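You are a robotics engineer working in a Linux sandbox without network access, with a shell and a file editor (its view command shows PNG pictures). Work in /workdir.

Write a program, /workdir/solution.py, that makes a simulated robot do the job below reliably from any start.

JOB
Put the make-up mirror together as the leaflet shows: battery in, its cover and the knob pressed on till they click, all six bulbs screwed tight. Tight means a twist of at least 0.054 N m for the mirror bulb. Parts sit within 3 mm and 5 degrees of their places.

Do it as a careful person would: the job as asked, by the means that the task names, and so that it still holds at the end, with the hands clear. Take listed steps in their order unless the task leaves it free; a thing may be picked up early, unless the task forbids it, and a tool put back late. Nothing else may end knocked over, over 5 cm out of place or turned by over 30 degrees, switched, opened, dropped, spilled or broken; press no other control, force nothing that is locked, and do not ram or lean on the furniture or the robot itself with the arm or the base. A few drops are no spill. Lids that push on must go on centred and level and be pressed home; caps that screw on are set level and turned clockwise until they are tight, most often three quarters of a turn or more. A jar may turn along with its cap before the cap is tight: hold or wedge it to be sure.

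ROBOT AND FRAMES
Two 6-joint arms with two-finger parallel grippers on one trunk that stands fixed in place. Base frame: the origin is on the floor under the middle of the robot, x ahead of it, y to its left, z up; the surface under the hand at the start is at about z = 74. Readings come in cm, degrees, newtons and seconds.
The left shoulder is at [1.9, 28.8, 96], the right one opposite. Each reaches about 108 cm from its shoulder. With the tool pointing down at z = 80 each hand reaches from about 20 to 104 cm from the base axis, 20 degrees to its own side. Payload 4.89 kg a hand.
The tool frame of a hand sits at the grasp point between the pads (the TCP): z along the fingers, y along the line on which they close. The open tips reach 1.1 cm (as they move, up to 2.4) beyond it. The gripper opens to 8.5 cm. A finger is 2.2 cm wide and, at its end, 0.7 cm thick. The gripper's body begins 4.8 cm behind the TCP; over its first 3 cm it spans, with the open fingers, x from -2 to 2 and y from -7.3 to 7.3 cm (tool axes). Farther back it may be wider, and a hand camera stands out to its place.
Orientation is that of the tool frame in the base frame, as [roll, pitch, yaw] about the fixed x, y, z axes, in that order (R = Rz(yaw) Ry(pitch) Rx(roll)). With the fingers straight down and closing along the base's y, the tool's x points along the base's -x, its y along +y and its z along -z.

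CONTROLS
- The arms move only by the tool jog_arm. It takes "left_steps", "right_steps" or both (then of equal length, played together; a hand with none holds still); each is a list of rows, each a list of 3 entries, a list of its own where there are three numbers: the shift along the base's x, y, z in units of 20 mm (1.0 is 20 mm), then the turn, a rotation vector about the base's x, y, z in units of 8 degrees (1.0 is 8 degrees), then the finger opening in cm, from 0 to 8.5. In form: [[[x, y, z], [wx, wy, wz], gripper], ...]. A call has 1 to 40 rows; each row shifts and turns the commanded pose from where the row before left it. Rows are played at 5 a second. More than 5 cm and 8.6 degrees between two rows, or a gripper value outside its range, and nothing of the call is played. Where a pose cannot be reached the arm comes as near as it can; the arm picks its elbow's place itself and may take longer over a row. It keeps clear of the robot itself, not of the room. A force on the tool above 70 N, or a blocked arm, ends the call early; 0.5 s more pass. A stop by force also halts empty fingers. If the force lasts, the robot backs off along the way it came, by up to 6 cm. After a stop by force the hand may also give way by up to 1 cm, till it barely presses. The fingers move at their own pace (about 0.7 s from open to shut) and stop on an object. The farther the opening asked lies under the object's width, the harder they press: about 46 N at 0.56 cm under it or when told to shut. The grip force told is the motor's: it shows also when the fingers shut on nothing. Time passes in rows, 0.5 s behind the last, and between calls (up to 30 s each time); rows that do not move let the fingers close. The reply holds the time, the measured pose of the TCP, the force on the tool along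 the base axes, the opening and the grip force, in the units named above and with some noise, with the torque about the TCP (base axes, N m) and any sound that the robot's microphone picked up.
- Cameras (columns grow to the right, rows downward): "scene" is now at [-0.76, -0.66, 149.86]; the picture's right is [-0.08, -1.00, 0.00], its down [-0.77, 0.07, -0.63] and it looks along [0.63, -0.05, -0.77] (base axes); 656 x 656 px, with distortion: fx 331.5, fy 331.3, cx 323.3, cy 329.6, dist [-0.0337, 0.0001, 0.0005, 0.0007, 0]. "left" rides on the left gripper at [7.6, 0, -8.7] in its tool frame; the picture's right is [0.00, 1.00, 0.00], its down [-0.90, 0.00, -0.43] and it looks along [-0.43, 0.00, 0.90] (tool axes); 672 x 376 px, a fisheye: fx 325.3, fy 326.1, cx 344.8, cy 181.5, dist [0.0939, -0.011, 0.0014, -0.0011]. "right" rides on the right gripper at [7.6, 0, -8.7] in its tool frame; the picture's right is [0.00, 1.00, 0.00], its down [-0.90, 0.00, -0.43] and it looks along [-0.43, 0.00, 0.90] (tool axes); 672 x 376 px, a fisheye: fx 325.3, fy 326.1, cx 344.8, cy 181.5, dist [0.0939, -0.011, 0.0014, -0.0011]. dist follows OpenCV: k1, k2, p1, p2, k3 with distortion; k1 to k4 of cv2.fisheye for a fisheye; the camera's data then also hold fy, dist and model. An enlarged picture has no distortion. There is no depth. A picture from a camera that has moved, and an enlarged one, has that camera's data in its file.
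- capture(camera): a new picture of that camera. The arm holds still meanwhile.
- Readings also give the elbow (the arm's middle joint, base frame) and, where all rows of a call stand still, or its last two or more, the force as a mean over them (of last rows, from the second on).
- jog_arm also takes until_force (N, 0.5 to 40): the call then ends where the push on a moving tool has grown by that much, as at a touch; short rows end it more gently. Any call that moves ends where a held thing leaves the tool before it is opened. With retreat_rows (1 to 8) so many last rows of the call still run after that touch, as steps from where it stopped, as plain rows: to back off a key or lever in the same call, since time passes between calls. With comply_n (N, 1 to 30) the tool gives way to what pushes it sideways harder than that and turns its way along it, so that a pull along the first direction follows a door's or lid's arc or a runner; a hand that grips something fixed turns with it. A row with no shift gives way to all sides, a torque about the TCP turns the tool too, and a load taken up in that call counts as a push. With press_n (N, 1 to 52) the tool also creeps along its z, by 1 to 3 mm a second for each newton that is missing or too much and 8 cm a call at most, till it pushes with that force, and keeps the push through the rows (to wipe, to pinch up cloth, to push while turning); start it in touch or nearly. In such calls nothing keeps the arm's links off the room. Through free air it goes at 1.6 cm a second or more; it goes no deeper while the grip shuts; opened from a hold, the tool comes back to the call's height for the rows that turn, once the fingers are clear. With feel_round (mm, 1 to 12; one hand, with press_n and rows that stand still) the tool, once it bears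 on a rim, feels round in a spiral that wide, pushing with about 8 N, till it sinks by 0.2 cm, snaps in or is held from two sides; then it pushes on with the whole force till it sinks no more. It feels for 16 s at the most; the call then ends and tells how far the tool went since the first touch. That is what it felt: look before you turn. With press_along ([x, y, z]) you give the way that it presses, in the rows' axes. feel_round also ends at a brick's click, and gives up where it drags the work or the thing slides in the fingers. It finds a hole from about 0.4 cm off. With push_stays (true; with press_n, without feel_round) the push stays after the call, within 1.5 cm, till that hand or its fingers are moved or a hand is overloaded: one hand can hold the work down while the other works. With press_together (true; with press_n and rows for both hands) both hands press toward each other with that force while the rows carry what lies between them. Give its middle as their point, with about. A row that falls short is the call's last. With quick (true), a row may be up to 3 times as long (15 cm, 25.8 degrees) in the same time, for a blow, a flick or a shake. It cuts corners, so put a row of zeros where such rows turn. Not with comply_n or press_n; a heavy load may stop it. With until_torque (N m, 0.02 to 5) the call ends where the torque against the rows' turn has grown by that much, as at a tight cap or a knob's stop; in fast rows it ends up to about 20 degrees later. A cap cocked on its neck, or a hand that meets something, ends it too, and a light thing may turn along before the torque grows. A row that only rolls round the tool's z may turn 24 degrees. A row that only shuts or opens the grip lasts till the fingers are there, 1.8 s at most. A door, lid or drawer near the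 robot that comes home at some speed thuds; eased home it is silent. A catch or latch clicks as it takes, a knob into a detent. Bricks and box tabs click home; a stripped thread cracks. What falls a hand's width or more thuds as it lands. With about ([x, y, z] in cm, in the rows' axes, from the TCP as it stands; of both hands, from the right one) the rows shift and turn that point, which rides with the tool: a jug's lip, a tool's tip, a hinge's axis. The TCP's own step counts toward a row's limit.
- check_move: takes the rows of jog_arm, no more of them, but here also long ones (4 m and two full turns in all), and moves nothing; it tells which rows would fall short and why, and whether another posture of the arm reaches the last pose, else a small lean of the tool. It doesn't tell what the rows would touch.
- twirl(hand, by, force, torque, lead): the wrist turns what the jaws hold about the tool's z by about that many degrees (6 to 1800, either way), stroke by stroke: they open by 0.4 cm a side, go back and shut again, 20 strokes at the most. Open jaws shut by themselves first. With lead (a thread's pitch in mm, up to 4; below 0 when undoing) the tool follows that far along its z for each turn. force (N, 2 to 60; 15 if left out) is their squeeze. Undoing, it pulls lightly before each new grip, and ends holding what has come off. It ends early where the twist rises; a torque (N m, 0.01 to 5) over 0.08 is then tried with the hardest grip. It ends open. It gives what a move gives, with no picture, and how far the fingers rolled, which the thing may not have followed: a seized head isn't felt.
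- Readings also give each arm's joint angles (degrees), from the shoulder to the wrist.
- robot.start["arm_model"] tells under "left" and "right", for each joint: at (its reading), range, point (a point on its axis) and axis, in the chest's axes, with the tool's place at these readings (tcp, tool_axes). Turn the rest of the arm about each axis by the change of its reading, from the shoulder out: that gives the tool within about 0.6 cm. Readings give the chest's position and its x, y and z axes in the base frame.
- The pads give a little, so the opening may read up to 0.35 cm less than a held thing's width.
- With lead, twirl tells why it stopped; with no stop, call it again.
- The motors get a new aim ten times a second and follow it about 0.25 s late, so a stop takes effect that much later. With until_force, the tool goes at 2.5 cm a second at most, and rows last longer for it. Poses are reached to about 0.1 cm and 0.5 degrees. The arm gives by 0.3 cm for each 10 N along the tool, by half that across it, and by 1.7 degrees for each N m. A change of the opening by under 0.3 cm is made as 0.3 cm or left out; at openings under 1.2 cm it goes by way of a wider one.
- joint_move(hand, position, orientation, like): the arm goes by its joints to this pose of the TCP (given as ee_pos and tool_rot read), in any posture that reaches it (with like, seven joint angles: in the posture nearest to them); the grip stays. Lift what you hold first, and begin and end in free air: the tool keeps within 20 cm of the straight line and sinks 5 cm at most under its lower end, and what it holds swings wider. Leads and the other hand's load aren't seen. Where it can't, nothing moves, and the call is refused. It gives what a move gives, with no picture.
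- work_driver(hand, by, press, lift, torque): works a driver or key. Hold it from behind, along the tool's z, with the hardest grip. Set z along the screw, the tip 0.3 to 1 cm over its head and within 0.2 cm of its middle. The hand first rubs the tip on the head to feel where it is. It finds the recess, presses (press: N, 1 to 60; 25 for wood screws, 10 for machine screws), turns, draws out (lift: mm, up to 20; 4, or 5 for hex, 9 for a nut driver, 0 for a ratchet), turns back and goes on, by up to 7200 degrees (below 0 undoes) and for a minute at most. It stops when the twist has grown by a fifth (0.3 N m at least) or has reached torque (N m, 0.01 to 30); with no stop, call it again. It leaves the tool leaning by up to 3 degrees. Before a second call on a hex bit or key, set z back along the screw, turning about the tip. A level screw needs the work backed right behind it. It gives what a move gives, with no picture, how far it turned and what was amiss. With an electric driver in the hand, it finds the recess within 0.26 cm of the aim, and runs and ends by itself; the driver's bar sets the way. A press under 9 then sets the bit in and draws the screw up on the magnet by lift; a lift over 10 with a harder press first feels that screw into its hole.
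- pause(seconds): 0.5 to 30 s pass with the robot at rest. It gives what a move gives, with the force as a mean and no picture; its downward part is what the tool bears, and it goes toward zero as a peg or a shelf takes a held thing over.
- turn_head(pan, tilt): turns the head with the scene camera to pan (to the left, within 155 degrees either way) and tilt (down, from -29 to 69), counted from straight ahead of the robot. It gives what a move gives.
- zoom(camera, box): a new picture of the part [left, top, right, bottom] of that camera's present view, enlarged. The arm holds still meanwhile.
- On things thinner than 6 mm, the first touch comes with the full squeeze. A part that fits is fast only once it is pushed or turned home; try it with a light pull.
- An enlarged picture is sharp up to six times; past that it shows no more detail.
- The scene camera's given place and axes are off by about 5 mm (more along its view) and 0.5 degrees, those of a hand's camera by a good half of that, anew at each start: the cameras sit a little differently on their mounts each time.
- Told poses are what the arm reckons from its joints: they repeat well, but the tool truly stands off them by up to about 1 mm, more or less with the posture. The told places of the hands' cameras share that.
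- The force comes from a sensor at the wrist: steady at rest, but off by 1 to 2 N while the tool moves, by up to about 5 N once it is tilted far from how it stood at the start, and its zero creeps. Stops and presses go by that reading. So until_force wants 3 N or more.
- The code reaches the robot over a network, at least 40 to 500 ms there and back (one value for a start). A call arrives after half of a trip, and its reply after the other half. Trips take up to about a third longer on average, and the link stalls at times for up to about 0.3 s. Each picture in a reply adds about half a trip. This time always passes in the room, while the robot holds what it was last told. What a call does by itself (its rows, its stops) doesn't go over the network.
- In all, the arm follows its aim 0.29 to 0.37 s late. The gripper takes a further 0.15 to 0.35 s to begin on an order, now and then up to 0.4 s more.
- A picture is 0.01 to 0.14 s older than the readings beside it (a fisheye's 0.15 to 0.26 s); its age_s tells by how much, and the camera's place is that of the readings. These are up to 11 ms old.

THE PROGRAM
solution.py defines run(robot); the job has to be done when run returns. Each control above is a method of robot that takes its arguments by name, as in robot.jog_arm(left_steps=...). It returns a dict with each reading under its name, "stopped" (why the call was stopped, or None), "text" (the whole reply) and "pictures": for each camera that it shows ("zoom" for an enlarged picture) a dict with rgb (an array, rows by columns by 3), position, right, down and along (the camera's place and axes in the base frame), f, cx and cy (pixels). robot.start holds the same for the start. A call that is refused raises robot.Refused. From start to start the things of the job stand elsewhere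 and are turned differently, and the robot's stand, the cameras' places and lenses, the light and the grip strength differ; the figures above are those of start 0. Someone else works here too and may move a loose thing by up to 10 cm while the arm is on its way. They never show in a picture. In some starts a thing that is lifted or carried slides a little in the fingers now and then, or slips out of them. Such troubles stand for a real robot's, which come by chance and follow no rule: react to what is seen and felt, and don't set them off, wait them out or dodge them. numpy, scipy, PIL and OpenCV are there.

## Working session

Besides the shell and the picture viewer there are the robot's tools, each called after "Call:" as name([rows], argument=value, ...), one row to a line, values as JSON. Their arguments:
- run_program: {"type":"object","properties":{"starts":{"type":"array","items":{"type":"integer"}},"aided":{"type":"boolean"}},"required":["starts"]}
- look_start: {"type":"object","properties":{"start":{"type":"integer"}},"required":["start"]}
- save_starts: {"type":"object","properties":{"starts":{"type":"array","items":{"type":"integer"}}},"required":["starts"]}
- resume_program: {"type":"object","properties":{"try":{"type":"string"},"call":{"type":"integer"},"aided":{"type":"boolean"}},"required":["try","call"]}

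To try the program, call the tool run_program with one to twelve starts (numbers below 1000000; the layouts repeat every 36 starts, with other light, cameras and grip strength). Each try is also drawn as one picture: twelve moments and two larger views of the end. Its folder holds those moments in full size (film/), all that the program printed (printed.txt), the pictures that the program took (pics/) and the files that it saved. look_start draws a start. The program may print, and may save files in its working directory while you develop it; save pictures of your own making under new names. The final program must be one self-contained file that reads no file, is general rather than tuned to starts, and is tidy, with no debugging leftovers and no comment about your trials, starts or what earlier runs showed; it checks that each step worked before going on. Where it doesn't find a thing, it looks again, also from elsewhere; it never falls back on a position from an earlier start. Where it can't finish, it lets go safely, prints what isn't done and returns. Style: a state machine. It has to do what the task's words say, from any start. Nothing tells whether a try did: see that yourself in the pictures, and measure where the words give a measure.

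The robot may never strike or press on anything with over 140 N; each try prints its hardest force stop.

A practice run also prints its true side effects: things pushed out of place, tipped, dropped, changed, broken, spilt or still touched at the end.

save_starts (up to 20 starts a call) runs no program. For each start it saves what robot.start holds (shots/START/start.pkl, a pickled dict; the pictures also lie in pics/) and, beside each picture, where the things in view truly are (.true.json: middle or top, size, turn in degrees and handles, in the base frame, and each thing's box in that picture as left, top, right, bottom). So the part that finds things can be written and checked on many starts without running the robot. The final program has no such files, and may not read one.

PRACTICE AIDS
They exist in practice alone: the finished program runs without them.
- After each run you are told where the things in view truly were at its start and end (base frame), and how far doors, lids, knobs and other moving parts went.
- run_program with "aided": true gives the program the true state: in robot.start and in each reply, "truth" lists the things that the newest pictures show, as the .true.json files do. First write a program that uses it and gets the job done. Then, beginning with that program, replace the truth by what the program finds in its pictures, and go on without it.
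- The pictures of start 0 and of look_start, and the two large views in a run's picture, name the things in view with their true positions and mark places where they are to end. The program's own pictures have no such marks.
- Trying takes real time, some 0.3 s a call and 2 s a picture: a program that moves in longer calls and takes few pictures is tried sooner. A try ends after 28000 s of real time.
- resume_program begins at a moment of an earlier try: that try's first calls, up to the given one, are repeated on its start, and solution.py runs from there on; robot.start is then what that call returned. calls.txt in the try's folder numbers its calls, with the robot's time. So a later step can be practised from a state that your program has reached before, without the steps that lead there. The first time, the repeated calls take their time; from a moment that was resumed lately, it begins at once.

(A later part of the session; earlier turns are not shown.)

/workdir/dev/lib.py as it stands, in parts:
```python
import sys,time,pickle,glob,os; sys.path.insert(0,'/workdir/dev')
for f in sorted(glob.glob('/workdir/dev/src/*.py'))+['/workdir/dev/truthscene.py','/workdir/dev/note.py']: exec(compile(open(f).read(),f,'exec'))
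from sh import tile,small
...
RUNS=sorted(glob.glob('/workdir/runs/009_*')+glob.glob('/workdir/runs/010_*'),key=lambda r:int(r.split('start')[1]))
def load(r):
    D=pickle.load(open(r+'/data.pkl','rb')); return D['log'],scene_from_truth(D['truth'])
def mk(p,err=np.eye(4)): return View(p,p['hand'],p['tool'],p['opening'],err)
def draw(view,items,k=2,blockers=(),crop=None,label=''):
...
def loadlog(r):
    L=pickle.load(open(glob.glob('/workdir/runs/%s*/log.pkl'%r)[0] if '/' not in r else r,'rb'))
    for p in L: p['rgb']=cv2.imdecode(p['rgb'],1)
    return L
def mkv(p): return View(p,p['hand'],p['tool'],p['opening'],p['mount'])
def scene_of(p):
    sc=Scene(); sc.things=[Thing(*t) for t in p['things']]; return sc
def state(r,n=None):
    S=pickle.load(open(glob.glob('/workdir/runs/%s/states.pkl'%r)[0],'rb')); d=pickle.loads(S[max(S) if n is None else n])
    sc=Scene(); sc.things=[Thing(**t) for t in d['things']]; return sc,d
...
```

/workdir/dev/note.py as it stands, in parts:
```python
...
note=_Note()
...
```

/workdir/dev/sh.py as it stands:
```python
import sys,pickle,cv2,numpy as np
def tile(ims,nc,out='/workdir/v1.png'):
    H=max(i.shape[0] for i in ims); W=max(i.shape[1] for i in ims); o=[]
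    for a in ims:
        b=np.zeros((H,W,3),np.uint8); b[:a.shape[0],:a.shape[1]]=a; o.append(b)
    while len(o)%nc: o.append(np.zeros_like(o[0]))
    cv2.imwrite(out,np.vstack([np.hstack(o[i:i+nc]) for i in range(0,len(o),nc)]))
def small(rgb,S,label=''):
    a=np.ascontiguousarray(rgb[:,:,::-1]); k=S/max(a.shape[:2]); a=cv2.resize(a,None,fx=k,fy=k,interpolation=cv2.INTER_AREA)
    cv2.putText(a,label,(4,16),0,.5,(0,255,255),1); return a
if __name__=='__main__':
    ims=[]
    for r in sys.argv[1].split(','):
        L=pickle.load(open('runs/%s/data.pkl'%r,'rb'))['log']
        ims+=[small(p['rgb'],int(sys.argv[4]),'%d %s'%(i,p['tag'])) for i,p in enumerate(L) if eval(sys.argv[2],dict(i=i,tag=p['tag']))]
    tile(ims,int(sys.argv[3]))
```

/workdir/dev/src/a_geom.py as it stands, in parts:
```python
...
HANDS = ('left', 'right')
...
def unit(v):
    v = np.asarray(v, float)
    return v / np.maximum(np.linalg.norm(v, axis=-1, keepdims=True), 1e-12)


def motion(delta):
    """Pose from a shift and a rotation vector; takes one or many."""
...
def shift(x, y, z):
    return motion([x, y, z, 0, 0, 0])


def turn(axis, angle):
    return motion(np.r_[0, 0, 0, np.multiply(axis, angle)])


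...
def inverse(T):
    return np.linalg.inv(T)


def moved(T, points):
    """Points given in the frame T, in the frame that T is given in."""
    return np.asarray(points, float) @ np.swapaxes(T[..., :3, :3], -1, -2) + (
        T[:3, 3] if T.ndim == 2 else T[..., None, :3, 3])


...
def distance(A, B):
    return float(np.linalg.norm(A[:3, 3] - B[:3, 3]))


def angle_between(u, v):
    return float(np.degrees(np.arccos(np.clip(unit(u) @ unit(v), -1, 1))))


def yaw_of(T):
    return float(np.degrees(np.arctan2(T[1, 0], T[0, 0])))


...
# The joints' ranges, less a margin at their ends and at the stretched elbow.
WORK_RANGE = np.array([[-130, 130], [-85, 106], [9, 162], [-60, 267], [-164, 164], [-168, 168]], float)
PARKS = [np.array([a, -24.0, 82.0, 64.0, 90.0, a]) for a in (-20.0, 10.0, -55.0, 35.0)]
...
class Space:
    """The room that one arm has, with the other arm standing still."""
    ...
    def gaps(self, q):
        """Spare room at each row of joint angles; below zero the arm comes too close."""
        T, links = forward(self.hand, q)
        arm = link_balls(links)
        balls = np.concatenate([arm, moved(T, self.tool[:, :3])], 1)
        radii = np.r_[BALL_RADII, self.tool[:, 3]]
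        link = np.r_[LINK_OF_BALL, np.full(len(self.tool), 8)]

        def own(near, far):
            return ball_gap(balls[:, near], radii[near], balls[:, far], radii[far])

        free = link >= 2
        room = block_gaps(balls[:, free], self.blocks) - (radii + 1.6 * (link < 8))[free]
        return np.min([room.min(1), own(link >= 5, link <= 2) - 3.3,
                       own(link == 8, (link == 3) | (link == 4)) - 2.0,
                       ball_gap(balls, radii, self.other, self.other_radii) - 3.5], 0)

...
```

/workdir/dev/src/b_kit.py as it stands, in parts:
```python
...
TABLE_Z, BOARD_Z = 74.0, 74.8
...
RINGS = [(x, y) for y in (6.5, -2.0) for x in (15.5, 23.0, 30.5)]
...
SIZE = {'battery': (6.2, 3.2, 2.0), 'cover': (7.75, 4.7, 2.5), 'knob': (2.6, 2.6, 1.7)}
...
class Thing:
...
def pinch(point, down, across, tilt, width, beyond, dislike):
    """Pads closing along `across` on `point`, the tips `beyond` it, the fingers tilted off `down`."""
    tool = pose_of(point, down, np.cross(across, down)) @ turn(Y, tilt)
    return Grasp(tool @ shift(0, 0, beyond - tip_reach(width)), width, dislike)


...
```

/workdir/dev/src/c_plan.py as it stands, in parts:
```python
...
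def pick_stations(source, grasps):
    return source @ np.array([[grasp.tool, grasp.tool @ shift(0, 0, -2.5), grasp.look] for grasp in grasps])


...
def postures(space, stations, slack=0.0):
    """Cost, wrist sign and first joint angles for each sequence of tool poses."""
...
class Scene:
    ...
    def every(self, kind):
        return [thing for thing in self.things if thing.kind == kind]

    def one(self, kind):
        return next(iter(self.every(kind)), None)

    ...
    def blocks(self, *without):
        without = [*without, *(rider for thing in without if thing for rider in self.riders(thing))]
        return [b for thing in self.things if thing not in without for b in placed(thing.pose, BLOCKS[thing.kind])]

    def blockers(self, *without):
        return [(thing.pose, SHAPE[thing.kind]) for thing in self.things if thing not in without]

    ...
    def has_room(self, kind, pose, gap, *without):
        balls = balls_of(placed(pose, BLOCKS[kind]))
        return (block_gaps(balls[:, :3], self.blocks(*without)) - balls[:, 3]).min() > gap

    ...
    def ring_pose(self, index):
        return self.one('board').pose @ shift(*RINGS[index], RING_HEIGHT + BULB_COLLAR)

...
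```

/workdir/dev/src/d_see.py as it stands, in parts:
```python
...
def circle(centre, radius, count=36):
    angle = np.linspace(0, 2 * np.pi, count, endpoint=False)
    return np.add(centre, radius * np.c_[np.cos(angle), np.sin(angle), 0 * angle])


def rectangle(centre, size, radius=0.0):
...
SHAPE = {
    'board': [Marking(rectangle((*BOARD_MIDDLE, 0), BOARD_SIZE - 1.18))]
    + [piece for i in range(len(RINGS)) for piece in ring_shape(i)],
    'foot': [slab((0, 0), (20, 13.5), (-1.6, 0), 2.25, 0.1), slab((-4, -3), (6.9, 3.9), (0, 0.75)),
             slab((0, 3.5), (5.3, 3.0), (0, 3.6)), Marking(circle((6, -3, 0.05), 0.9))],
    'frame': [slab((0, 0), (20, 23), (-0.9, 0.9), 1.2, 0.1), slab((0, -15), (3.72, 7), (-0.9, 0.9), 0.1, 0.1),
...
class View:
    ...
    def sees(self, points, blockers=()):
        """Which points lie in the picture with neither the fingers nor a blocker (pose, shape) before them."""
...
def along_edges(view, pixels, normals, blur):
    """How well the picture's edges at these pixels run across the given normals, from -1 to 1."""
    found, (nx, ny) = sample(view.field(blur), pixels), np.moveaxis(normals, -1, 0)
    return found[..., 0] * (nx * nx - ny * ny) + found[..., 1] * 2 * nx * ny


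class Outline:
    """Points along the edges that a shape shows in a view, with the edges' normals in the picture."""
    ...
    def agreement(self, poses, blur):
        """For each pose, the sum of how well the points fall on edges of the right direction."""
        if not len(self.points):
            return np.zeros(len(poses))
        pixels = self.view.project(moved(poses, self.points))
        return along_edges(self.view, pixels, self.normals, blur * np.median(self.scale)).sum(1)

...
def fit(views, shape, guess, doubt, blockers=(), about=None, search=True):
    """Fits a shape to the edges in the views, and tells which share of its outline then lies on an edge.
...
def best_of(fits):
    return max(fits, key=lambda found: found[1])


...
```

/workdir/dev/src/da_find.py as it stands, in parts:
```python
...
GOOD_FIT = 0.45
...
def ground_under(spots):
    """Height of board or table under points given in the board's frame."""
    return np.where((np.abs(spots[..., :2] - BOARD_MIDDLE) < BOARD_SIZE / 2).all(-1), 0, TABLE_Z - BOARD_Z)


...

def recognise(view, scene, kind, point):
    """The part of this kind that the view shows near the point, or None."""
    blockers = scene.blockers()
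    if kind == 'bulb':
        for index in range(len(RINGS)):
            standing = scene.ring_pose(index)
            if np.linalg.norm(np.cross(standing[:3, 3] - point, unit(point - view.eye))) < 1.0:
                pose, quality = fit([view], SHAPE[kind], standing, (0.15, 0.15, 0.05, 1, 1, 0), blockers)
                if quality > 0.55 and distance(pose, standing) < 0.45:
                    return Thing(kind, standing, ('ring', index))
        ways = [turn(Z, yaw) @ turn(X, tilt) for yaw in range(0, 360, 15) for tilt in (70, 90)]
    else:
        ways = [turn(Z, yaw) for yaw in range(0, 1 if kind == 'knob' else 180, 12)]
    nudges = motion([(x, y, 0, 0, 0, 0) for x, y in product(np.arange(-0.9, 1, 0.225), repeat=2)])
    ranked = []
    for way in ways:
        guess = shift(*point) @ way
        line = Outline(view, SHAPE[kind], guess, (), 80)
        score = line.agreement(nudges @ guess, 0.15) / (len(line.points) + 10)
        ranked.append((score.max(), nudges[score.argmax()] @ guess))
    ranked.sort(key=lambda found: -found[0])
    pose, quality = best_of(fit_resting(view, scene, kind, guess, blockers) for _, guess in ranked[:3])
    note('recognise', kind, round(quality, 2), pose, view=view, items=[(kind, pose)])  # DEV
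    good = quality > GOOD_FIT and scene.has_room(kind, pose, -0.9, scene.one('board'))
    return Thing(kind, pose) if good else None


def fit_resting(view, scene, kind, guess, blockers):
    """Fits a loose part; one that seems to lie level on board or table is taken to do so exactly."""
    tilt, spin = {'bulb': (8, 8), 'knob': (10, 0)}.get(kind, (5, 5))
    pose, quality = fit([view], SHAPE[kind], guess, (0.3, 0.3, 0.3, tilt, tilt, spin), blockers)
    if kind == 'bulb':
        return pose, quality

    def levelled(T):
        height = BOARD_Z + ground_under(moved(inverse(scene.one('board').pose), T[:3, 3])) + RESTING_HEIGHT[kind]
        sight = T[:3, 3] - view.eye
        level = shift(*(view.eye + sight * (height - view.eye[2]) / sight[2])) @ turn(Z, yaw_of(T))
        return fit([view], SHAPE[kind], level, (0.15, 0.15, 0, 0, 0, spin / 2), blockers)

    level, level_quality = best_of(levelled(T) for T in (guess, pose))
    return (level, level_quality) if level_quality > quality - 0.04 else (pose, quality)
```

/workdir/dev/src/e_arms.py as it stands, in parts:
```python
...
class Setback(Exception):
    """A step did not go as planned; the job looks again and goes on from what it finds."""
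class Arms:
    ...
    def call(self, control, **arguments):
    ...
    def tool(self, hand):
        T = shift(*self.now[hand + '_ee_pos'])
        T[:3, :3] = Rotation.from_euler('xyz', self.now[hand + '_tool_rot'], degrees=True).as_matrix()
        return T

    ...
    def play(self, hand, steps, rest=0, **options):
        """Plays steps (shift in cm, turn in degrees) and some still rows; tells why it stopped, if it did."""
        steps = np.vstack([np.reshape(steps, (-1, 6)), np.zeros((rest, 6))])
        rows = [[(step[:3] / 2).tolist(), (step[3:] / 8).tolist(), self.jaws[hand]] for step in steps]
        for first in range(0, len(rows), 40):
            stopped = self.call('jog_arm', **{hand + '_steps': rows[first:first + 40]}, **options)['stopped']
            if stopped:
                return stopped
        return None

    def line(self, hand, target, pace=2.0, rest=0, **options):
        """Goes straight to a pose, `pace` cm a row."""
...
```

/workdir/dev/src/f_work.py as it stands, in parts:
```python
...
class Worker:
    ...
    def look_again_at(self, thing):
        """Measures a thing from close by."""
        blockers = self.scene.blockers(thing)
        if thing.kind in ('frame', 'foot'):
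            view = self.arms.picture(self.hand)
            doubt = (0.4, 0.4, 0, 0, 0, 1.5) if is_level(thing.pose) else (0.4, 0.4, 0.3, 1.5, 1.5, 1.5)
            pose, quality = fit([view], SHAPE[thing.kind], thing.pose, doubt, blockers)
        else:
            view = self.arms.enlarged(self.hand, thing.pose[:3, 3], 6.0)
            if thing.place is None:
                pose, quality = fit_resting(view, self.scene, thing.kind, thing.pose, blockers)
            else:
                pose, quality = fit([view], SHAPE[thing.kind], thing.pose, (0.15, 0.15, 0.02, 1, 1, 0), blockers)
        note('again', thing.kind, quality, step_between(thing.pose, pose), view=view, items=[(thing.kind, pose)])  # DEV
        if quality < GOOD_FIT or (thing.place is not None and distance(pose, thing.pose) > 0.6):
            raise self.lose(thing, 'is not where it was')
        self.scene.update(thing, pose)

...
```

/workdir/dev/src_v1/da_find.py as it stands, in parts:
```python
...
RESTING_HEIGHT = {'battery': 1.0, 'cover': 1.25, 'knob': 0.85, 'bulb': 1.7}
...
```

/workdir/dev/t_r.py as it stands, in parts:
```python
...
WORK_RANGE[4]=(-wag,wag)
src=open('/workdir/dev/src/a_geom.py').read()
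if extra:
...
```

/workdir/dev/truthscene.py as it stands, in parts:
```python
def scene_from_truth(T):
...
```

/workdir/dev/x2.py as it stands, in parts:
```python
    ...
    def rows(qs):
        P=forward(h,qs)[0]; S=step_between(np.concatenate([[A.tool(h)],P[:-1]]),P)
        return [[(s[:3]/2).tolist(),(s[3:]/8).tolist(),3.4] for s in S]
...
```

View /workdir/v1.png

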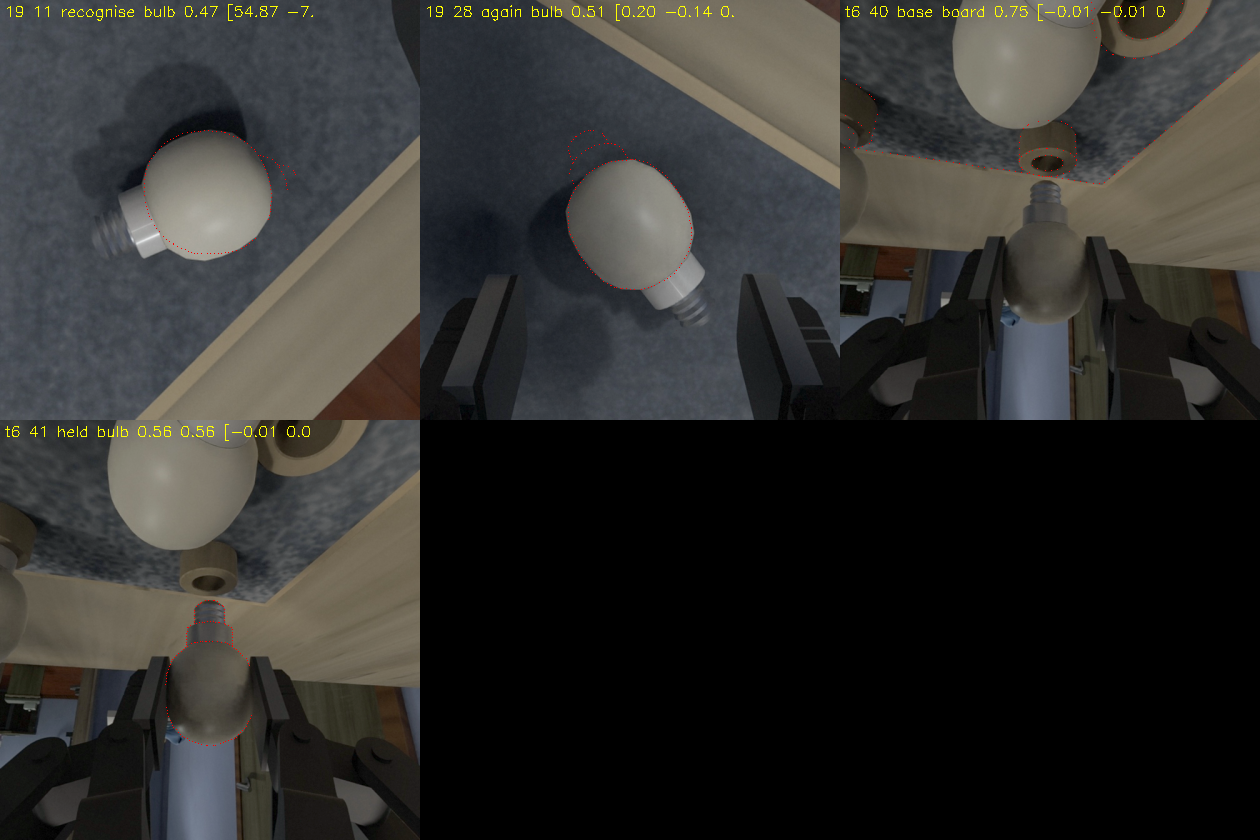

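```bash
cd /workdir && cp -r dev/src dev/src_v2 && python - <<'E'
import re
def sub(f,a,b,n=1):
    p='/workdir/dev/src/'+f; s=open(p).read(); assert s.count(a)>=1,(f,a); assert n==0 or s.count(a)==n,(f,a,s.count(a)); open(p,'w').write(s.replace(a,b))
# 1 self collision
sub('a_geom.py','[-164, 164]','[-153, 153]')
sub('a_geom.py','(link == 3) | (link == 4)) - 2.0','(link == 3) | (link == 4)) - 2.6')
sub('e_arms.py',"""            stopped = self.call('jog_arm', **{hand + '_steps': rows[first:first + 40]}, **options)['stopped']
            if stopped:
                return stopped
""","""            reply = self.call('jog_arm', **{hand + '_steps': rows[first:first + 40]}, **options)
            if reply['stopped'] or 'out of reach' in reply['text']:
                note('stopped', reply['stopped'], [l for l in reply['text'].splitlines() if 'out of reach' in l]) if 'until_force' not in options or not reply['stopped'] else 0  # DEV
                return reply['stopped'] or 'a pose was out of reach'
""")
sub('e_arms.py',"""            if stopped:
                raise Setback(f'the {hand} hand was stopped: {stopped}')
""","""            if stopped:
                raise Setback(f'the {hand} hand was stopped: {stopped}')
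        if distance(self.tool(hand), target) > tolerance + 0.3:
            raise Setback(f'the {hand} hand did not get to its place')
""")
# 6 bulbs the wrong way round
sub('da_find.py',"""        ways = [turn(Z, yaw) @ turn(X, tilt) for yaw in range(0, 360, 15) for tilt in (70, 90)]
    else:
        ways = [turn(Z, yaw) for yaw in range(0, 1 if kind == 'knob' else 180, 12)]
    nudges = motion([(x, y, 0, 0, 0, 0) for x, y in product(np.arange(-0.9, 1, 0.225), repeat=2)])
    ranked = []
    for way in ways:
        guess = shift(*point) @ way
        line = Outline(view, SHAPE[kind], guess, (), 80)
        score = line.agreement(nudges @ guess, 0.15) / (len(line.points) + 10)
        ranked.append((score.max(), nudges[score.argmax()] @ guess))
    ranked.sort(key=lambda found: -found[0])
    pose, quality = best_of(fit_resting(view, scene, kind, guess, blockers) for _, guess in ranked[:3])
""","""    pose, quality = best_of(fit_resting(view, scene, kind, guess, blockers)
                            for guess in likely_poses(view, kind, point, 0.9))
""")
sub('da_find.py',"""def recognise(view""",'''def likely_poses(view, kind, point, reach):
    """The three ways of lying within reach of the point that suit the picture best."""
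    if kind == 'bulb':
        ways = [turn(Z, yaw) @ turn(X, tilt) for yaw in range(0, 360, 15) for tilt in (70, 90)]
    else:
        ways = [turn(Z, yaw) for yaw in range(0, 1 if kind == 'knob' else 180, 12)]
    nudges = motion([(x, y, 0, 0, 0, 0) for x, y in product(np.linspace(-reach, reach, 9), repeat=2)])
    ranked = []
    for guess in shift(*point) @ np.array(ways):
        line = Outline(view, SHAPE[kind], guess, (), 80)
        score = line.agreement(nudges @ guess, 0.15) / (len(line.points) + 10)
        ranked.append((score.max(), nudges[score.argmax()] @ guess))
    return [guess for _, guess in sorted(ranked, key=lambda found: -found[0])[:3]]


def recognise(view''')
sub('da_find.py',"""    pose, quality = fit([view], SHAPE[kind], guess, (0.3, 0.3, 0.3, tilt, tilt, spin), blockers)
    if kind == 'bulb':
        return pose, quality
""","""    doubt = (0.3, 0.3, 0.3, tilt, tilt, spin)
    pose, quality = fit([view], SHAPE[kind], guess, doubt, blockers)
    if kind == 'bulb':
        # The globe alone makes a fair fit, whichever way the thread points.
        others = likely_poses(view, kind, pose[:3, 3], 0.4) if 0.33 < quality < 0.62 else []
        return best_of([(pose, quality)] + [fit([view], SHAPE[kind], other, doubt, blockers) for other in others])
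""")
E
cat > dev/t_b6.py <<'E'
exec(open('/workdir/dev/lib.py').read())
for s in sys.argv[1:]:
    L=loadlog('018_start%s/'%s if 0 else '/workdir/runs/018_start%s/log.pkl'%s); out=[]
    for i,p in enumerate(L):
        w=p['tag'].split()
        if len(w)>2 and w[0] in('recognise','again') and w[1]=='bulb' and .3<float(w[2])<.62:
            sc=scene_of(p); T=p['items'][0][1]
            near=[t for t in sc.things if t.kind=='bulb' and distance(t.pose,T)<2]
            if any(t.place for t in near): continue
            t0=time.time(); P,q=fit_resting(mkv(p),sc,'bulb',T,sc.blockers(*near))
            e=re.search(r'err (\[.*?\]) tilt (\S+)',p['tag'])
            out.append('%s#%d %s->%.2f turn %d tilt %d | %s %s %.1fs'%(w[0][0],i,w[2],q,angle_between(P[:3,2],T[:3,2]),angle_between(P[:3,2],Z),e.group(1),e.group(2),time.time()-t0))
    print(s,*out,sep='\n   ')
E
sed -i '1i import re' dev/t_b6.py; python dev/t_b6.py 0 1 2 3 4 5 6 8 11 13 17 19
```

```text
0
1
   r#7 0.52->0.69 turn 24 tilt 89 | [-0.07 -0.20 -0.50] 90/66 0.4s
2
   r#160 0.31->0.36 turn 3 tilt 58 | [29.73 -6.60 -7.36] 119/61 0.3s
   r#167 0.34->0.34 turn 0 tilt 66 | [9.57 0.46 -8.31] 119/66 0.4s
   r#179 0.34->0.30 turn 3 tilt 63 | [30.34 -6.81 -7.03] 119/66 0.2s
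   r#180 0.49->0.52 turn 3 tilt 61 | [30.01 -13.83 -7.20] 119/63 0.4s
   r#193 0.33->0.33 turn 0 tilt 68 | [29.88 -13.98 -7.26] 119/68 0.2s
   r#209 0.31->0.30 turn 0 tilt 91 | [44.35 -8.46 -5.23] 119/91 0.2s
   r#215 0.32->0.32 turn 0 tilt 66 | [9.93 0.15 -7.93] 119/66 0.2s
   r#223 0.31->0.34 turn 2 tilt 67 | [35.27 -7.92 -5.60] 119/67 0.4s
   r#247 0.31->0.31 turn 0 tilt 92 | [44.51 -8.61 -5.14] 119/92 0.2s
   r#251 0.32->0.31 turn 0 tilt 70 | [10.20 -0.04 -7.57] 119/70 0.2s
3
   r#4 0.57->0.56 turn 0 tilt 91 | [-0.02 -0.00 0.03] 92/91 0.4s
4
5
   r#5 0.61->0.61 turn 0 tilt 91 | [-0.06 -0.02 0.11] 91/90 0.4s
   r#100 0.61->0.61 turn 0 tilt 89 | [-0.03 -0.09 -0.15] 90/89 0.5s
   r#102 0.61->0.60 turn 0 tilt 89 | [-0.04 -0.10 -0.11] 90/89 0.5s
   r#104 0.61->0.61 turn 0 tilt 89 | [-0.03 -0.08 -0.12] 90/89 0.5s
   r#108 0.61->0.61 turn 0 tilt 89 | [-0.05 -0.09 -0.10] 90/89 0.5s
   r#116 0.61->0.61 turn 0 tilt 89 | [-0.04 -0.08 -0.11] 90/89 0.5s
   r#118 0.61->0.61 turn 0 tilt 89 | [-0.07 -0.10 -0.12] 90/89 0.5s
6
   r#7 0.59->0.59 turn 0 tilt 92 | [0.03 0.04 0.15] 90/92 0.4s
8
   r#7 0.37->0.38 turn 3 tilt 91 | [13.37 8.51 0.00] 90/91 0.4s
   r#12 0.58->0.57 turn 0 tilt 89 | [0.04 0.09 -0.14] 90/89 0.4s
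11
   r#7 0.56->0.65 turn 153 tilt 88 | [-1.86 0.34 -0.16] 90/69 0.4s
13
   r#5 0.61->0.61 turn 1 tilt 92 | [0.09 -0.27 -0.27] 90/91 0.4s
17
   r#5 0.46->0.47 turn 1 tilt 84 | [1.40 -0.99 0.05] 90/86 0.4s
   r#11 0.60->0.60 turn 0 tilt 65 | [0.05 0.04 0.02] 69/65 0.5s
19
   r#6 0.58->0.56 turn 0 tilt 89 | [-0.10 -0.11 -0.09] 90/88 0.4s
   r#11 0.47->0.53 turn 19 tilt 38 | [-1.84 -0.07 -0.61] 90/56 0.4s
   a#28 0.51->0.70 turn 137 tilt 88 | [-1.55 -0.59 -0.53] 90/48 0.5s
   a#49 0.60->0.58 turn 0 tilt 89 | [0.10 0.03 -0.02] 90/90 0.5s
```

```bash
cd /workdir && cat > dev/t_b7.py <<'E'
exec(open('/workdir/dev/lib.py').read())
ims=[]
for s,i in ((19,11),(17,5),(8,7)):
    p=loadlog('/workdir/runs/018_start%s/log.pkl'%s)[i]; sc=scene_of(p); v=mkv(p); T=p['items'][0][1]
    print(p['tag'], v.eye, T[:3,3])
    for g in likely_poses(v,'bulb',T[:3,3],.4): print('  guess',g[:3,2],g[:3,3])
    res=[]
    for yaw in range(0,360,30):
        P,q=fit([v],SHAPE['bulb'],shift(*T[:3,3])@turn(Z,yaw)@turn(X,85),(0.3,0.3,0.3,8,8,8),sc.blockers()); res.append((q,P)); print('    ',yaw,round(q,2),P[:3,2],P[:3,3])
    P=max(res,key=lambda r:r[0])[1]
    ims.append(cv2.resize(draw(v,[(SHAPE['bulb'],P)],1),(420,420)))
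tile(ims,3)
E
python dev/t_b7.py
```

```text
recognise bulb 0.47 [54.87 -7.54 76.36]@73 |bul err [-1.84 -0.07 -0.61] tilt 90/56 [ 61.14 -22.81 111.23] [54.87 -7.54 76.36]
  guess [ 0.81 -0.47  0.34] [54.87 -7.44 76.36]
  guess [ 0.66 -0.66  0.34] [54.87 -7.44 76.36]
  guess [ 0.47 -0.81  0.34] [54.87 -7.44 76.36]
     0 0.34 [-0.02 -0.99  0.12] [54.82 -7.38 76.69]
     30 0.33 [ 0.52 -0.85  0.09] [54.96 -7.38 76.62]
     60 0.44 [ 0.85 -0.52  0.04] [54.87 -7.62 76.32]
     90 0.5 [0.96 0.2  0.2 ] [54.9  -7.55 76.49]
     120 0.4 [ 0.89  0.45 -0.02] [54.91 -7.54 76.47]
     150 0.26 [0.58 0.82 0.06] [54.76 -7.36 76.11]
     180 0.28 [-0.08  1.    0.03] [55.08 -7.65 76.29]
     210 0.25 [-0.23  0.97  0.09] [55.11 -7.68 76.36]
     240 0.2 [-0.82  0.57 -0.1 ] [54.9  -7.38 76.36]
     270 0.54 [-0.93 -0.36  0.03] [55.06 -7.49 76.49]
     300 0.65 [-0.91 -0.41  0.02] [55.05 -7.48 76.45]
     330 0.52 [-0.75 -0.59  0.29] [55.02 -7.45 76.43]
recognise bulb 0.46 [55.83 0.26 76.60]@-169 |bul err [1.40 -0.99 0.05] tilt 90/86 [ 44.4    9.73 111.44] [55.83  0.26 76.6 ]
  guess [-0.5   0.87  0.  ] [55.83  0.26 76.6 ]
  guess [0. 1. 0.] [55.83  0.16 76.6 ]
  guess [-0.24  0.91  0.34] [55.83  0.26 76.6 ]
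     0 0.2 [ 0.32 -0.93 -0.17] [55.83  0.39 76.62]
     30 0.2 [ 0.64 -0.77  0.02] [55.9   0.41 76.6 ]
     60 0.21 [ 0.85 -0.51  0.14] [55.97  0.45 76.55]
     90 0.62 [ 0.99  0.12 -0.04] [55.5   0.51 76.48]
     120 0.61 [ 0.99  0.12 -0.04] [55.51  0.5  76.44]
     150 0.36 [0.49 0.87 0.07] [55.64  0.27 76.52]
     180 0.46 [-0.1   0.99  0.12] [55.81  0.26 76.59]
     210 0.41 [-0.47  0.87  0.14] [55.89  0.3  76.68]
     240 0.32 [-0.84  0.54  0.11] [55.88  0.42 76.55]
     270 0.46 [-0.99  0.02  0.13] [55.64  0.53 76.52]
     300 0.27 [-0.96 -0.28  0.09] [55.6   0.54 76.53]
     330 0.23 [-0.37 -0.86  0.35] [55.8   0.39 76.46]
recognise bulb 0.37 [76.94 22.42 76.48]@63 |bul err [13.37 8.51 0.00] tilt 90/91 [ 69.47   7.94 111.1 ] [76.94 22.42 76.48]
  guess [ 0.87 -0.5   0.  ] [77.04 22.42 76.48]
  guess [ 0.47 -0.81  0.34] [77.24 22.52 76.48]
  guess [ 0.24 -0.91  0.34] [77.24 22.62 76.48]
     0 0.29 [ 0.12 -0.98  0.13] [77.18 22.62 76.6 ]
     30 0.35 [ 0.53 -0.84  0.1 ] [77.04 22.52 76.51]
     60 0.36 [ 0.9  -0.42  0.13] [76.95 22.46 76.49]
     90 0.35 [1.   0.01 0.04] [76.93 22.26 76.4 ]
     120 0.22 [0.88 0.47 0.03] [76.96 22.1  76.38]
     150 0.18 [0.57 0.81 0.12] [77.06 21.98 76.35]
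     180 0.15 [-0.02  0.99 -0.12] [77.21 22.55 76.6 ]
     210 0.21 [-0.62  0.78  0.02] [77.18 22.14 76.47]
     240 0.21 [-0.77  0.64  0.07] [77.15 22.12 76.44]
     270 0.18 [-0.99 -0.1   0.09] [77.08 22.25 76.45]
     300 0.17 [-0.86 -0.51 -0.03] [77.09 22.19 76.42]
     330 0.21 [-0.26 -0.97  0.02] [77.33 22.59 76.71]
```

View /workdir/v1.png

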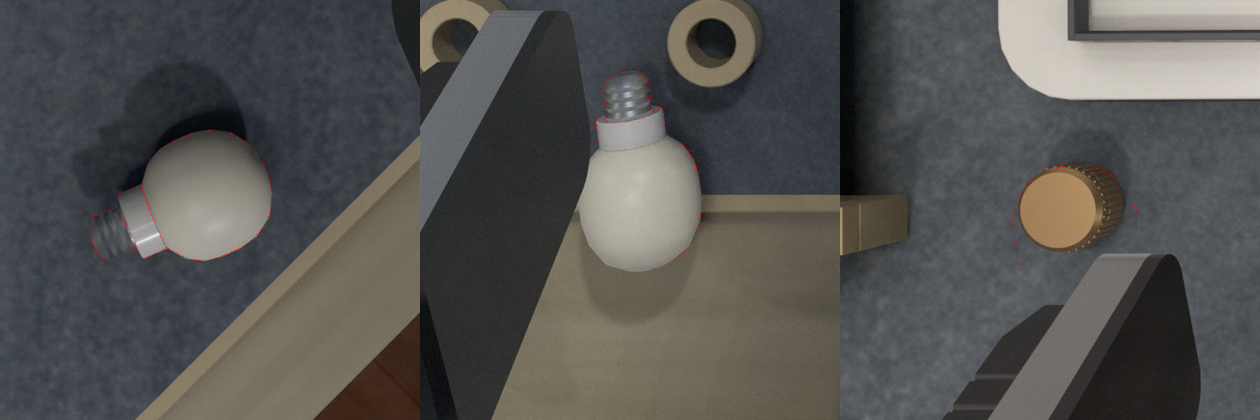

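```bash
cd /workdir && cat > dev/ed.py <<'E'
def sub(f,a,b,n=1):
    p='/workdir/dev/src/'+f; s=open(p).read(); assert s.count(a)>=1,(f,a); assert n==0 or s.count(a)==n,(f,a,s.count(a)); open(p,'w').write(s.replace(a,b))
def between(f,a,b,new):
    p='/workdir/dev/src/'+f; s=open(p).read(); i=s.index(a); j=len(s) if b is None else s.index(b,i); open(p,'w').write(s[:i]+new+s[j:])
E
python - <<'E'
exec(open('dev/ed.py').read())
between('da_find.py','def likely_poses',None,'''def likely_poses(view, kind, point):
    """The three ways of lying near the point that suit the picture best."""
    if kind == 'bulb':
        ways = [turn(Z, yaw) @ turn(X, tilt) for yaw in range(0, 360, 15) for tilt in (70, 90)]
    else:
        ways = [turn(Z, yaw) for yaw in range(0, 1 if kind == 'knob' else 180, 12)]
    nudges = motion([(x, y, 0, 0, 0, 0) for x, y in product(np.linspace(-0.9, 0.9, 9), repeat=2)])
    ranked = []
    for guess in shift(*point) @ np.array(ways):
        line = Outline(view, SHAPE[kind], guess, (), 80)
        score = line.agreement(nudges @ guess, 0.15) / (len(line.points) + 10)
        ranked.append((score.max(), nudges[score.argmax()] @ guess))
    return [guess for _, guess in sorted(ranked, key=lambda found: -found[0])[:3]]


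def recognise(view, scene, kind, point):
    """The part of this kind that the view shows near the point, or None."""
    blockers = scene.blockers()
    for index in range(len(RINGS)) if kind == 'bulb' else ():
        standing = scene.ring_pose(index)
        if np.linalg.norm(np.cross(standing[:3, 3] - point, unit(point - view.eye))) < 1.0:
            pose, quality = fit([view], SHAPE[kind], standing, (0.15, 0.15, 0.05, 1, 1, 0), blockers)
            if quality > 0.55 and distance(pose, standing) < 0.45:
                return Thing(kind, standing, ('ring', index))
    pose, quality = fit_loose(view, scene, kind, likely_poses(view, kind, point), blockers)
    note('recognise', kind, round(quality, 2), pose, view=view, items=[(kind, pose)])  # DEV
    good = quality > GOOD_FIT and scene.has_room(kind, pose, -0.9, scene.one('board'))
    return Thing(kind, pose) if good else None


def fit_loose(view, scene, kind, guesses, blockers):
    """The best fit of a loose part from any of the guesses, and its quality."""
    if kind != 'bulb':
        return best_of(fit_flat(view, scene, kind, guess, blockers) for guess in guesses)

    def fit_bulb(guess):
        pose, quality = fit([view], SHAPE[kind], guess, (0.3, 0.3, 0.3, 8, 8, 8), blockers)
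        return pose, quality - 0.1 * (abs(pose[2, 2]) > 0.6)

    pose, quality = best_of(fit_bulb(guess) for guess in guesses)
    # The globe alone makes a fair fit, whichever way the thread points.
    headings = range(0, 360, 24) if 0.3 < quality < 0.64 else ()
    return best_of([(pose, quality)] + [fit_bulb(shift(*pose[:3, 3]) @ turn(Z, a) @ turn(X, 83)) for a in headings])


def fit_flat(view, scene, kind, guess, blockers):
    """Fits battery, cover or knob; one that seems to lie level on board or table is taken to do so exactly."""
    tilt, spin = (10, 0) if kind == 'knob' else (5, 5)
    pose, quality = fit([view], SHAPE[kind], guess, (0.3, 0.3, 0.3, tilt, tilt, spin), blockers)

    def levelled(T):
        height = BOARD_Z + ground_under(moved(inverse(scene.one('board').pose), T[:3, 3])) + RESTING_HEIGHT[kind]
        sight = T[:3, 3] - view.eye
        level = shift(*(view.eye + sight * (height - view.eye[2]) / sight[2])) @ turn(Z, yaw_of(T))
        return fit([view], SHAPE[kind], level, (0.15, 0.15, 0, 0, 0, spin / 2), blockers)

    level, level_quality = best_of(levelled(T) for T in (guess, pose))
    return (level, level_quality) if level_quality > quality - 0.04 else (pose, quality)
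''')
sub('f_work.py','fit_resting(view, self.scene, thing.kind, thing.pose, blockers)','fit_loose(view, self.scene, thing.kind, [thing.pose], blockers)')
E
sed -i 's/fit_resting(mkv(p),sc,.bulb.,T,/fit_loose(mkv(p),sc,"bulb",[T],/' dev/t_b6.py; python dev/t_b6.py 1 3 8 11 13 17 19
cat > dev/t_u.py <<'E'
exec(open('/workdir/dev/lib.py').read())
for r,n in (('018_start5',200),('018_start19',230)):
    sc,d=state(r,n); B=sc.one('board').pose
    print(r,B[:3,3],yaw_of(B),'leaflet',(inverse(B)@sc.one('leaflet').pose)[:3,3])
    for b in sc.every('bulb'):
        L=inverse(B)@b.pose; print('  ',b.place,L[:3,3],L[:3,2])
E
python dev/t_u.py
```

```text
1
   r#7 0.52->0.69 turn 24 tilt 89 | [-0.07 -0.20 -0.50] 90/66 0.9s
3
   r#4 0.57->0.56 turn 0 tilt 91 | [-0.02 -0.00 0.03] 92/91 0.8s
8
   r#7 0.37->0.36 turn 1 tilt 92 | [13.37 8.51 0.00] 90/91 0.8s
   r#12 0.58->0.57 turn 0 tilt 89 | [0.04 0.09 -0.14] 90/89 0.9s
11
   r#7 0.56->0.65 turn 153 tilt 88 | [-1.86 0.34 -0.16] 90/69 0.7s
13
   r#5 0.61->0.61 turn 1 tilt 92 | [0.09 -0.27 -0.27] 90/91 0.8s
17
   r#5 0.46->0.61 turn 95 tilt 92 | [1.40 -0.99 0.05] 90/86 0.7s
   r#11 0.60->0.60 turn 0 tilt 66 | [0.05 0.04 0.02] 69/65 0.9s
19
   r#6 0.58->0.57 turn 0 tilt 88 | [-0.10 -0.11 -0.09] 90/88 0.8s
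   r#11 0.47->0.65 turn 130 tilt 88 | [-1.84 -0.07 -0.61] 90/56 0.9s
   a#28 0.51->0.70 turn 136 tilt 88 | [-1.55 -0.59 -0.53] 90/48 1.0s
   a#49 0.60->0.58 turn 176 tilt 86 | [0.10 0.03 -0.02] 90/90 1.0s
018_start5 [83.1   6.02 74.8 ] -135.23191437090884 leaflet [-0.91 26.   -0.8 ]
   ('ring', 1) [22.97  6.6   3.85] [0. 0. 1.]
   ('ring', 2) [30.49  6.44  3.85] [0. 0. 1.]
   ('ring', 3) [15.5  -2.    3.85] [0. 0. 1.]
   ('ring', 5) [30.54 -1.92  3.85] [0. 0. 1.]
   ('ring', 0) [15.49  6.5   3.85] [0. 0. 1.]
   None [ 6.09 14.78  0.94] [ 0.98 -0.19  0.03]
018_start19 [82.85 -1.14 74.8 ] -134.8746140540846 leaflet [ 0.82 25.68 -0.8 ]
   ('ring', 3) [15.44 -1.91  3.85] [0. 0. 1.]
   ('ring', 2) [30.5   6.5   3.85] [0. 0. 1.]
   None [27.52 -2.5   1.65] [ 0.37 -0.93 -0.  ]
   ('ring', 4) [22.89 -1.89  3.85] [0. 0. 1.]
   ('ring', 1) [22.85  6.63  3.85] [0. 0. 1.]
   None [19.04  5.64  1.68] [ 0.33 -0.94  0.02]
```

```bash
cd /workdir && cat > dev/t_b7.py <<'E'
exec(open('/workdir/dev/lib.py').read())
ims=[]
for s,i in ((19,49),):
    p=loadlog('/workdir/runs/018_start%s/log.pkl'%s)[i]; sc=scene_of(p); v=mkv(p); T=p['items'][0][1]
    near=[t for t in sc.things if t.kind=='bulb' and distance(t.pose,T)<2]
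    P,q=fit_loose(v,sc,'bulb',[T],sc.blockers(*near))
    for A in (T,P):
        o=Outline(v,SHAPE['bulb'],A,sc.blockers(*near),400); a=along_edges(v,o.pixels[None],o.normals,0.04*np.median(o.scale))[0]
        print([(int((o.owner==k).sum()),round(float(a[o.owner==k].sum()),1)) for k in range(3)])
        ims.append(cv2.resize(draw(v,[(SHAPE['bulb'],A)],1,sc.blockers(*near)),(520,520)))
tile(ims,3)
E
python dev/t_b7.py
```

```text
[(149, 95.2), (35, 23.5), (27, 10.2)]
[(136, 85.5), (1, -0.0), (0, 0.0)]
```

View /workdir/v1.png

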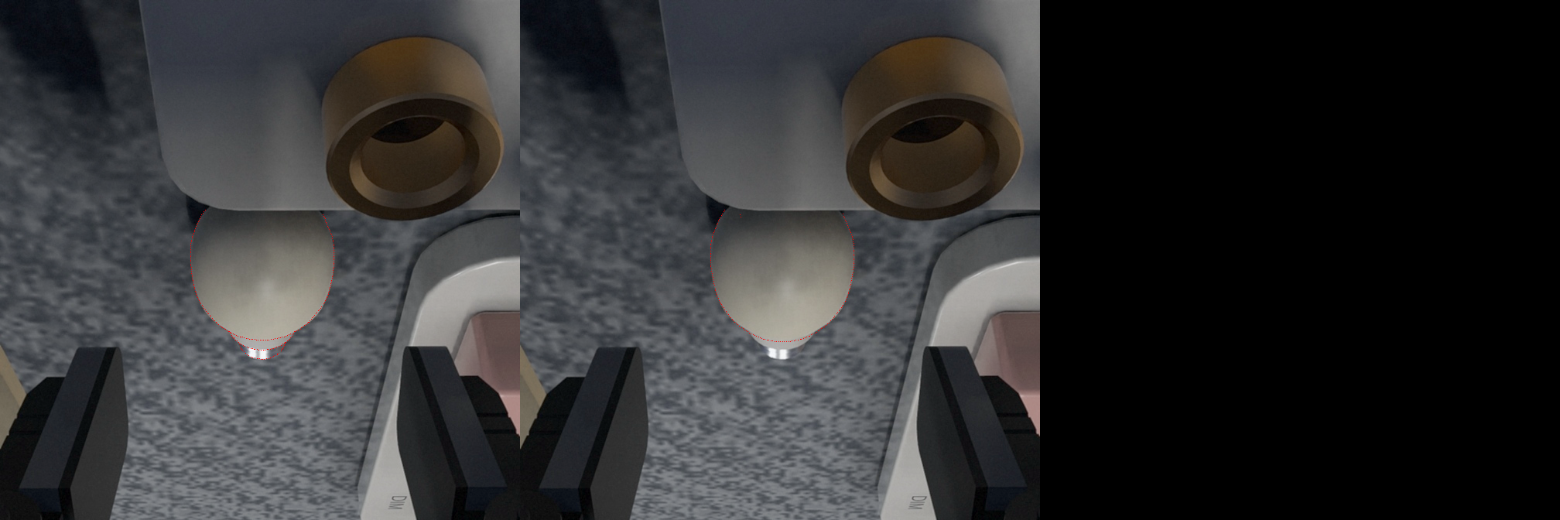

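```bash
cd /workdir && python - <<'E'
exec(open('dev/ed.py').read())
sub('da_find.py',"""        return pose, quality - 0.1 * (abs(pose[2, 2]) > 0.6)
""","""        neck_seen = view.sees(moved(pose, [(0, 0, -2.3), (0, 0, -3.5)]), [*blockers, (pose, SHAPE[kind][:1])])
        return pose, quality - 0.1 * (abs(pose[2, 2]) > 0.6) - 0.08 * (not neck_seen.any())
""")
E
python dev/t_b6.py 11 17 19
cat > dev/t_u.py <<'E'
exec(open('/workdir/dev/lib.py').read())
for r,n in (('018_start5',200),('018_start19',230)):
    sc,d=state(r,n); B=sc.one('board').pose
    for b in sc.every('bulb'):
        if b.place: continue
        print(r,(inverse(B)@b.pose)[:3,3],b.pose[:3,3])
        side=unit(np.cross(b.pose[2,:3],Z))
        for name,pt,w,bey in (('globe',0,3.4,1.0),('globe',0,3.4,.65),('collar',-2.05,1.9,.6),('collar',-2.85,1.9,.6)):
          for play in (1.5,0.8):
            ok=[]
            for hand in HANDS:
              for slant in (40,56,70,90,110,125,140):
                for lean in (0,15,-15,30,-30,45,-45):
                  for way in (1,-1):
                    across=turn(Z,lean)[:3,:3]@side
                    g=pinch((0,0,pt),-Z,way*across,-way*slant,w,bey,0)
                    c,_,_=postures(Space(hand,sc.blocks(b),PARKS[0],w+play),pick_stations(b.pose,[g]))
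                    if np.isfinite(c[0]): ok.append('%s%d/%d/%d'%(hand[0],slant,lean,way))
            print('   ',name,pt,bey,play,len(ok),' '.join(ok[:12]))
E
python dev/t_u.py
```

```text
11
   r#7 0.56->0.65 turn 153 tilt 88 | [-1.86 0.34 -0.16] 90/69 0.7s
17
   r#5 0.46->0.61 turn 95 tilt 92 | [1.40 -0.99 0.05] 90/86 0.7s
   r#11 0.60->0.60 turn 0 tilt 66 | [0.05 0.04 0.02] 69/65 0.9s
19
   r#6 0.58->0.57 turn 0 tilt 88 | [-0.10 -0.11 -0.09] 90/88 0.8s
   r#11 0.47->0.65 turn 130 tilt 88 | [-1.84 -0.07 -0.61] 90/56 0.9s
   a#28 0.51->0.70 turn 136 tilt 88 | [-1.55 -0.59 -0.53] 90/48 1.0s
   a#49 0.60->0.58 turn 0 tilt 89 | [0.10 0.03 -0.02] 90/90 1.0s
018_start5 [ 6.09 14.78  0.94] [89.19 -8.76 75.74]
    globe 0 1.0 1.5 0 
    globe 0 1.0 0.8 0 
    globe 0 0.65 1.5 0 
    globe 0 0.65 0.8 0 
    collar -2.05 0.6 1.5 0 
    collar -2.05 0.6 0.8 4 l70/15/1 l70/15/-1 r70/15/1 r70/15/-1
    collar -2.85 0.6 1.5 0 
    collar -2.85 0.6 0.8 0 
018_start19 [27.52 -2.5   1.65] [ 61.67 -18.88  76.45]
    globe 0 1.0 1.5 0 
    globe 0 1.0 0.8 0 
    globe 0 0.65 1.5 0 
    globe 0 0.65 0.8 0 
    collar -2.05 0.6 1.5 0 
    collar -2.05 0.6 0.8 5 l56/-15/-1 r56/-15/1 r56/-15/-1 r90/-30/1 r90/-30/-1
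    collar -2.85 0.6 1.5 0 
    collar -2.85 0.6 0.8 2 r90/-30/1 r90/-30/-1
018_start19 [19.04  5.64  1.68] [ 73.42 -18.62  76.48]
    globe 0 1.0 1.5 0 
    globe 0 1.0 0.8 0 
    globe 0 0.65 1.5 0 
    globe 0 0.65 0.8 0 
    collar -2.05 0.6 1.5 0 
    collar -2.05 0.6 0.8 0 
    collar -2.85 0.6 1.5 1 r110/-15/-1
    collar -2.85 0.6 0.8 1 r110/-15/-1
```

```bash
cd /workdir && cat > dev/t_l.py <<'E'
exec(open('/workdir/dev/lib.py').read())
import matplotlib; matplotlib.use('Agg')
E
python -c "import matplotlib" 2>&1; cat > dev/t_l.py <<'E'
exec(open('/workdir/dev/lib.py').read())
im=np.full((520,1000,3),255,np.uint8); P=lambda p:(int(440+p[0]*8),int(300-p[1]*8))
cv2.rectangle(im,P((-37,12)),P((35,-20)),(0,0,0)); cv2.rectangle(im,P((-10,6.75)),P((10,-6.75)),(0,0,0)); cv2.rectangle(im,P((-36,10)),P((-13,-12)),(0,0,0))
for r in RINGS: cv2.circle(im,P(r),10,(0,0,0))
S={}
for r in RUNS:
    s=int(r.split('start')[1]); sc=scene_from_truth(pickle.load(open(r+'/data.pkl','rb'))['truth']); B=inverse(sc.one('board').pose); S[s]=[(t.kind,t.pose,t.place) for t in sc.things]
    lf=B@sc.one('leaflet').pose; cv2.line(im,P(moved(lf,(-21,-9.3,0))),P(moved(lf,(21,-9.3,0))),(200,200,200))
    print(s,len(sc.things),sum(1 for b in sc.every('bulb') if b.place),end='; ')
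    for t in sc.things[4:]:
        L=B@t.pose; c={'bulb':(255,0,0),'battery':(0,160,0),'cover':(0,0,255),'knob':(0,160,200)}[t.kind]
        if t.kind=='bulb': cv2.circle(im,P(L[:3,3]),13,c); cv2.line(im,P(L[:3,3]),P(moved(L,(0,0,-3.65))),c)
        else: cv2.polylines(im,[np.array([P(p) for p in moved(L,rectangle((0,0,0),SIZE[t.kind][:2]))])],True,c)
        cv2.putText(im,str(s),P(L[:3,3]),0,.35,c)
cv2.imwrite('v1.png',im); pickle.dump(S,open('dev/layouts.pkl','wb'))
E
python dev/t_l.py
```

```text
Traceback (most recent call last):
  File "<string>", line 1, in <module>
    import matplotlib
ModuleNotFoundError: No module named 'matplotlib'
0 13 0; 1 13 0; 2 13 0; 3 13 0; 4 13 0; 5 13 0; 6 13 0; 9 13 0; 11 14 0; 12 13 1; 13 13 0; 16 13 0; 
```

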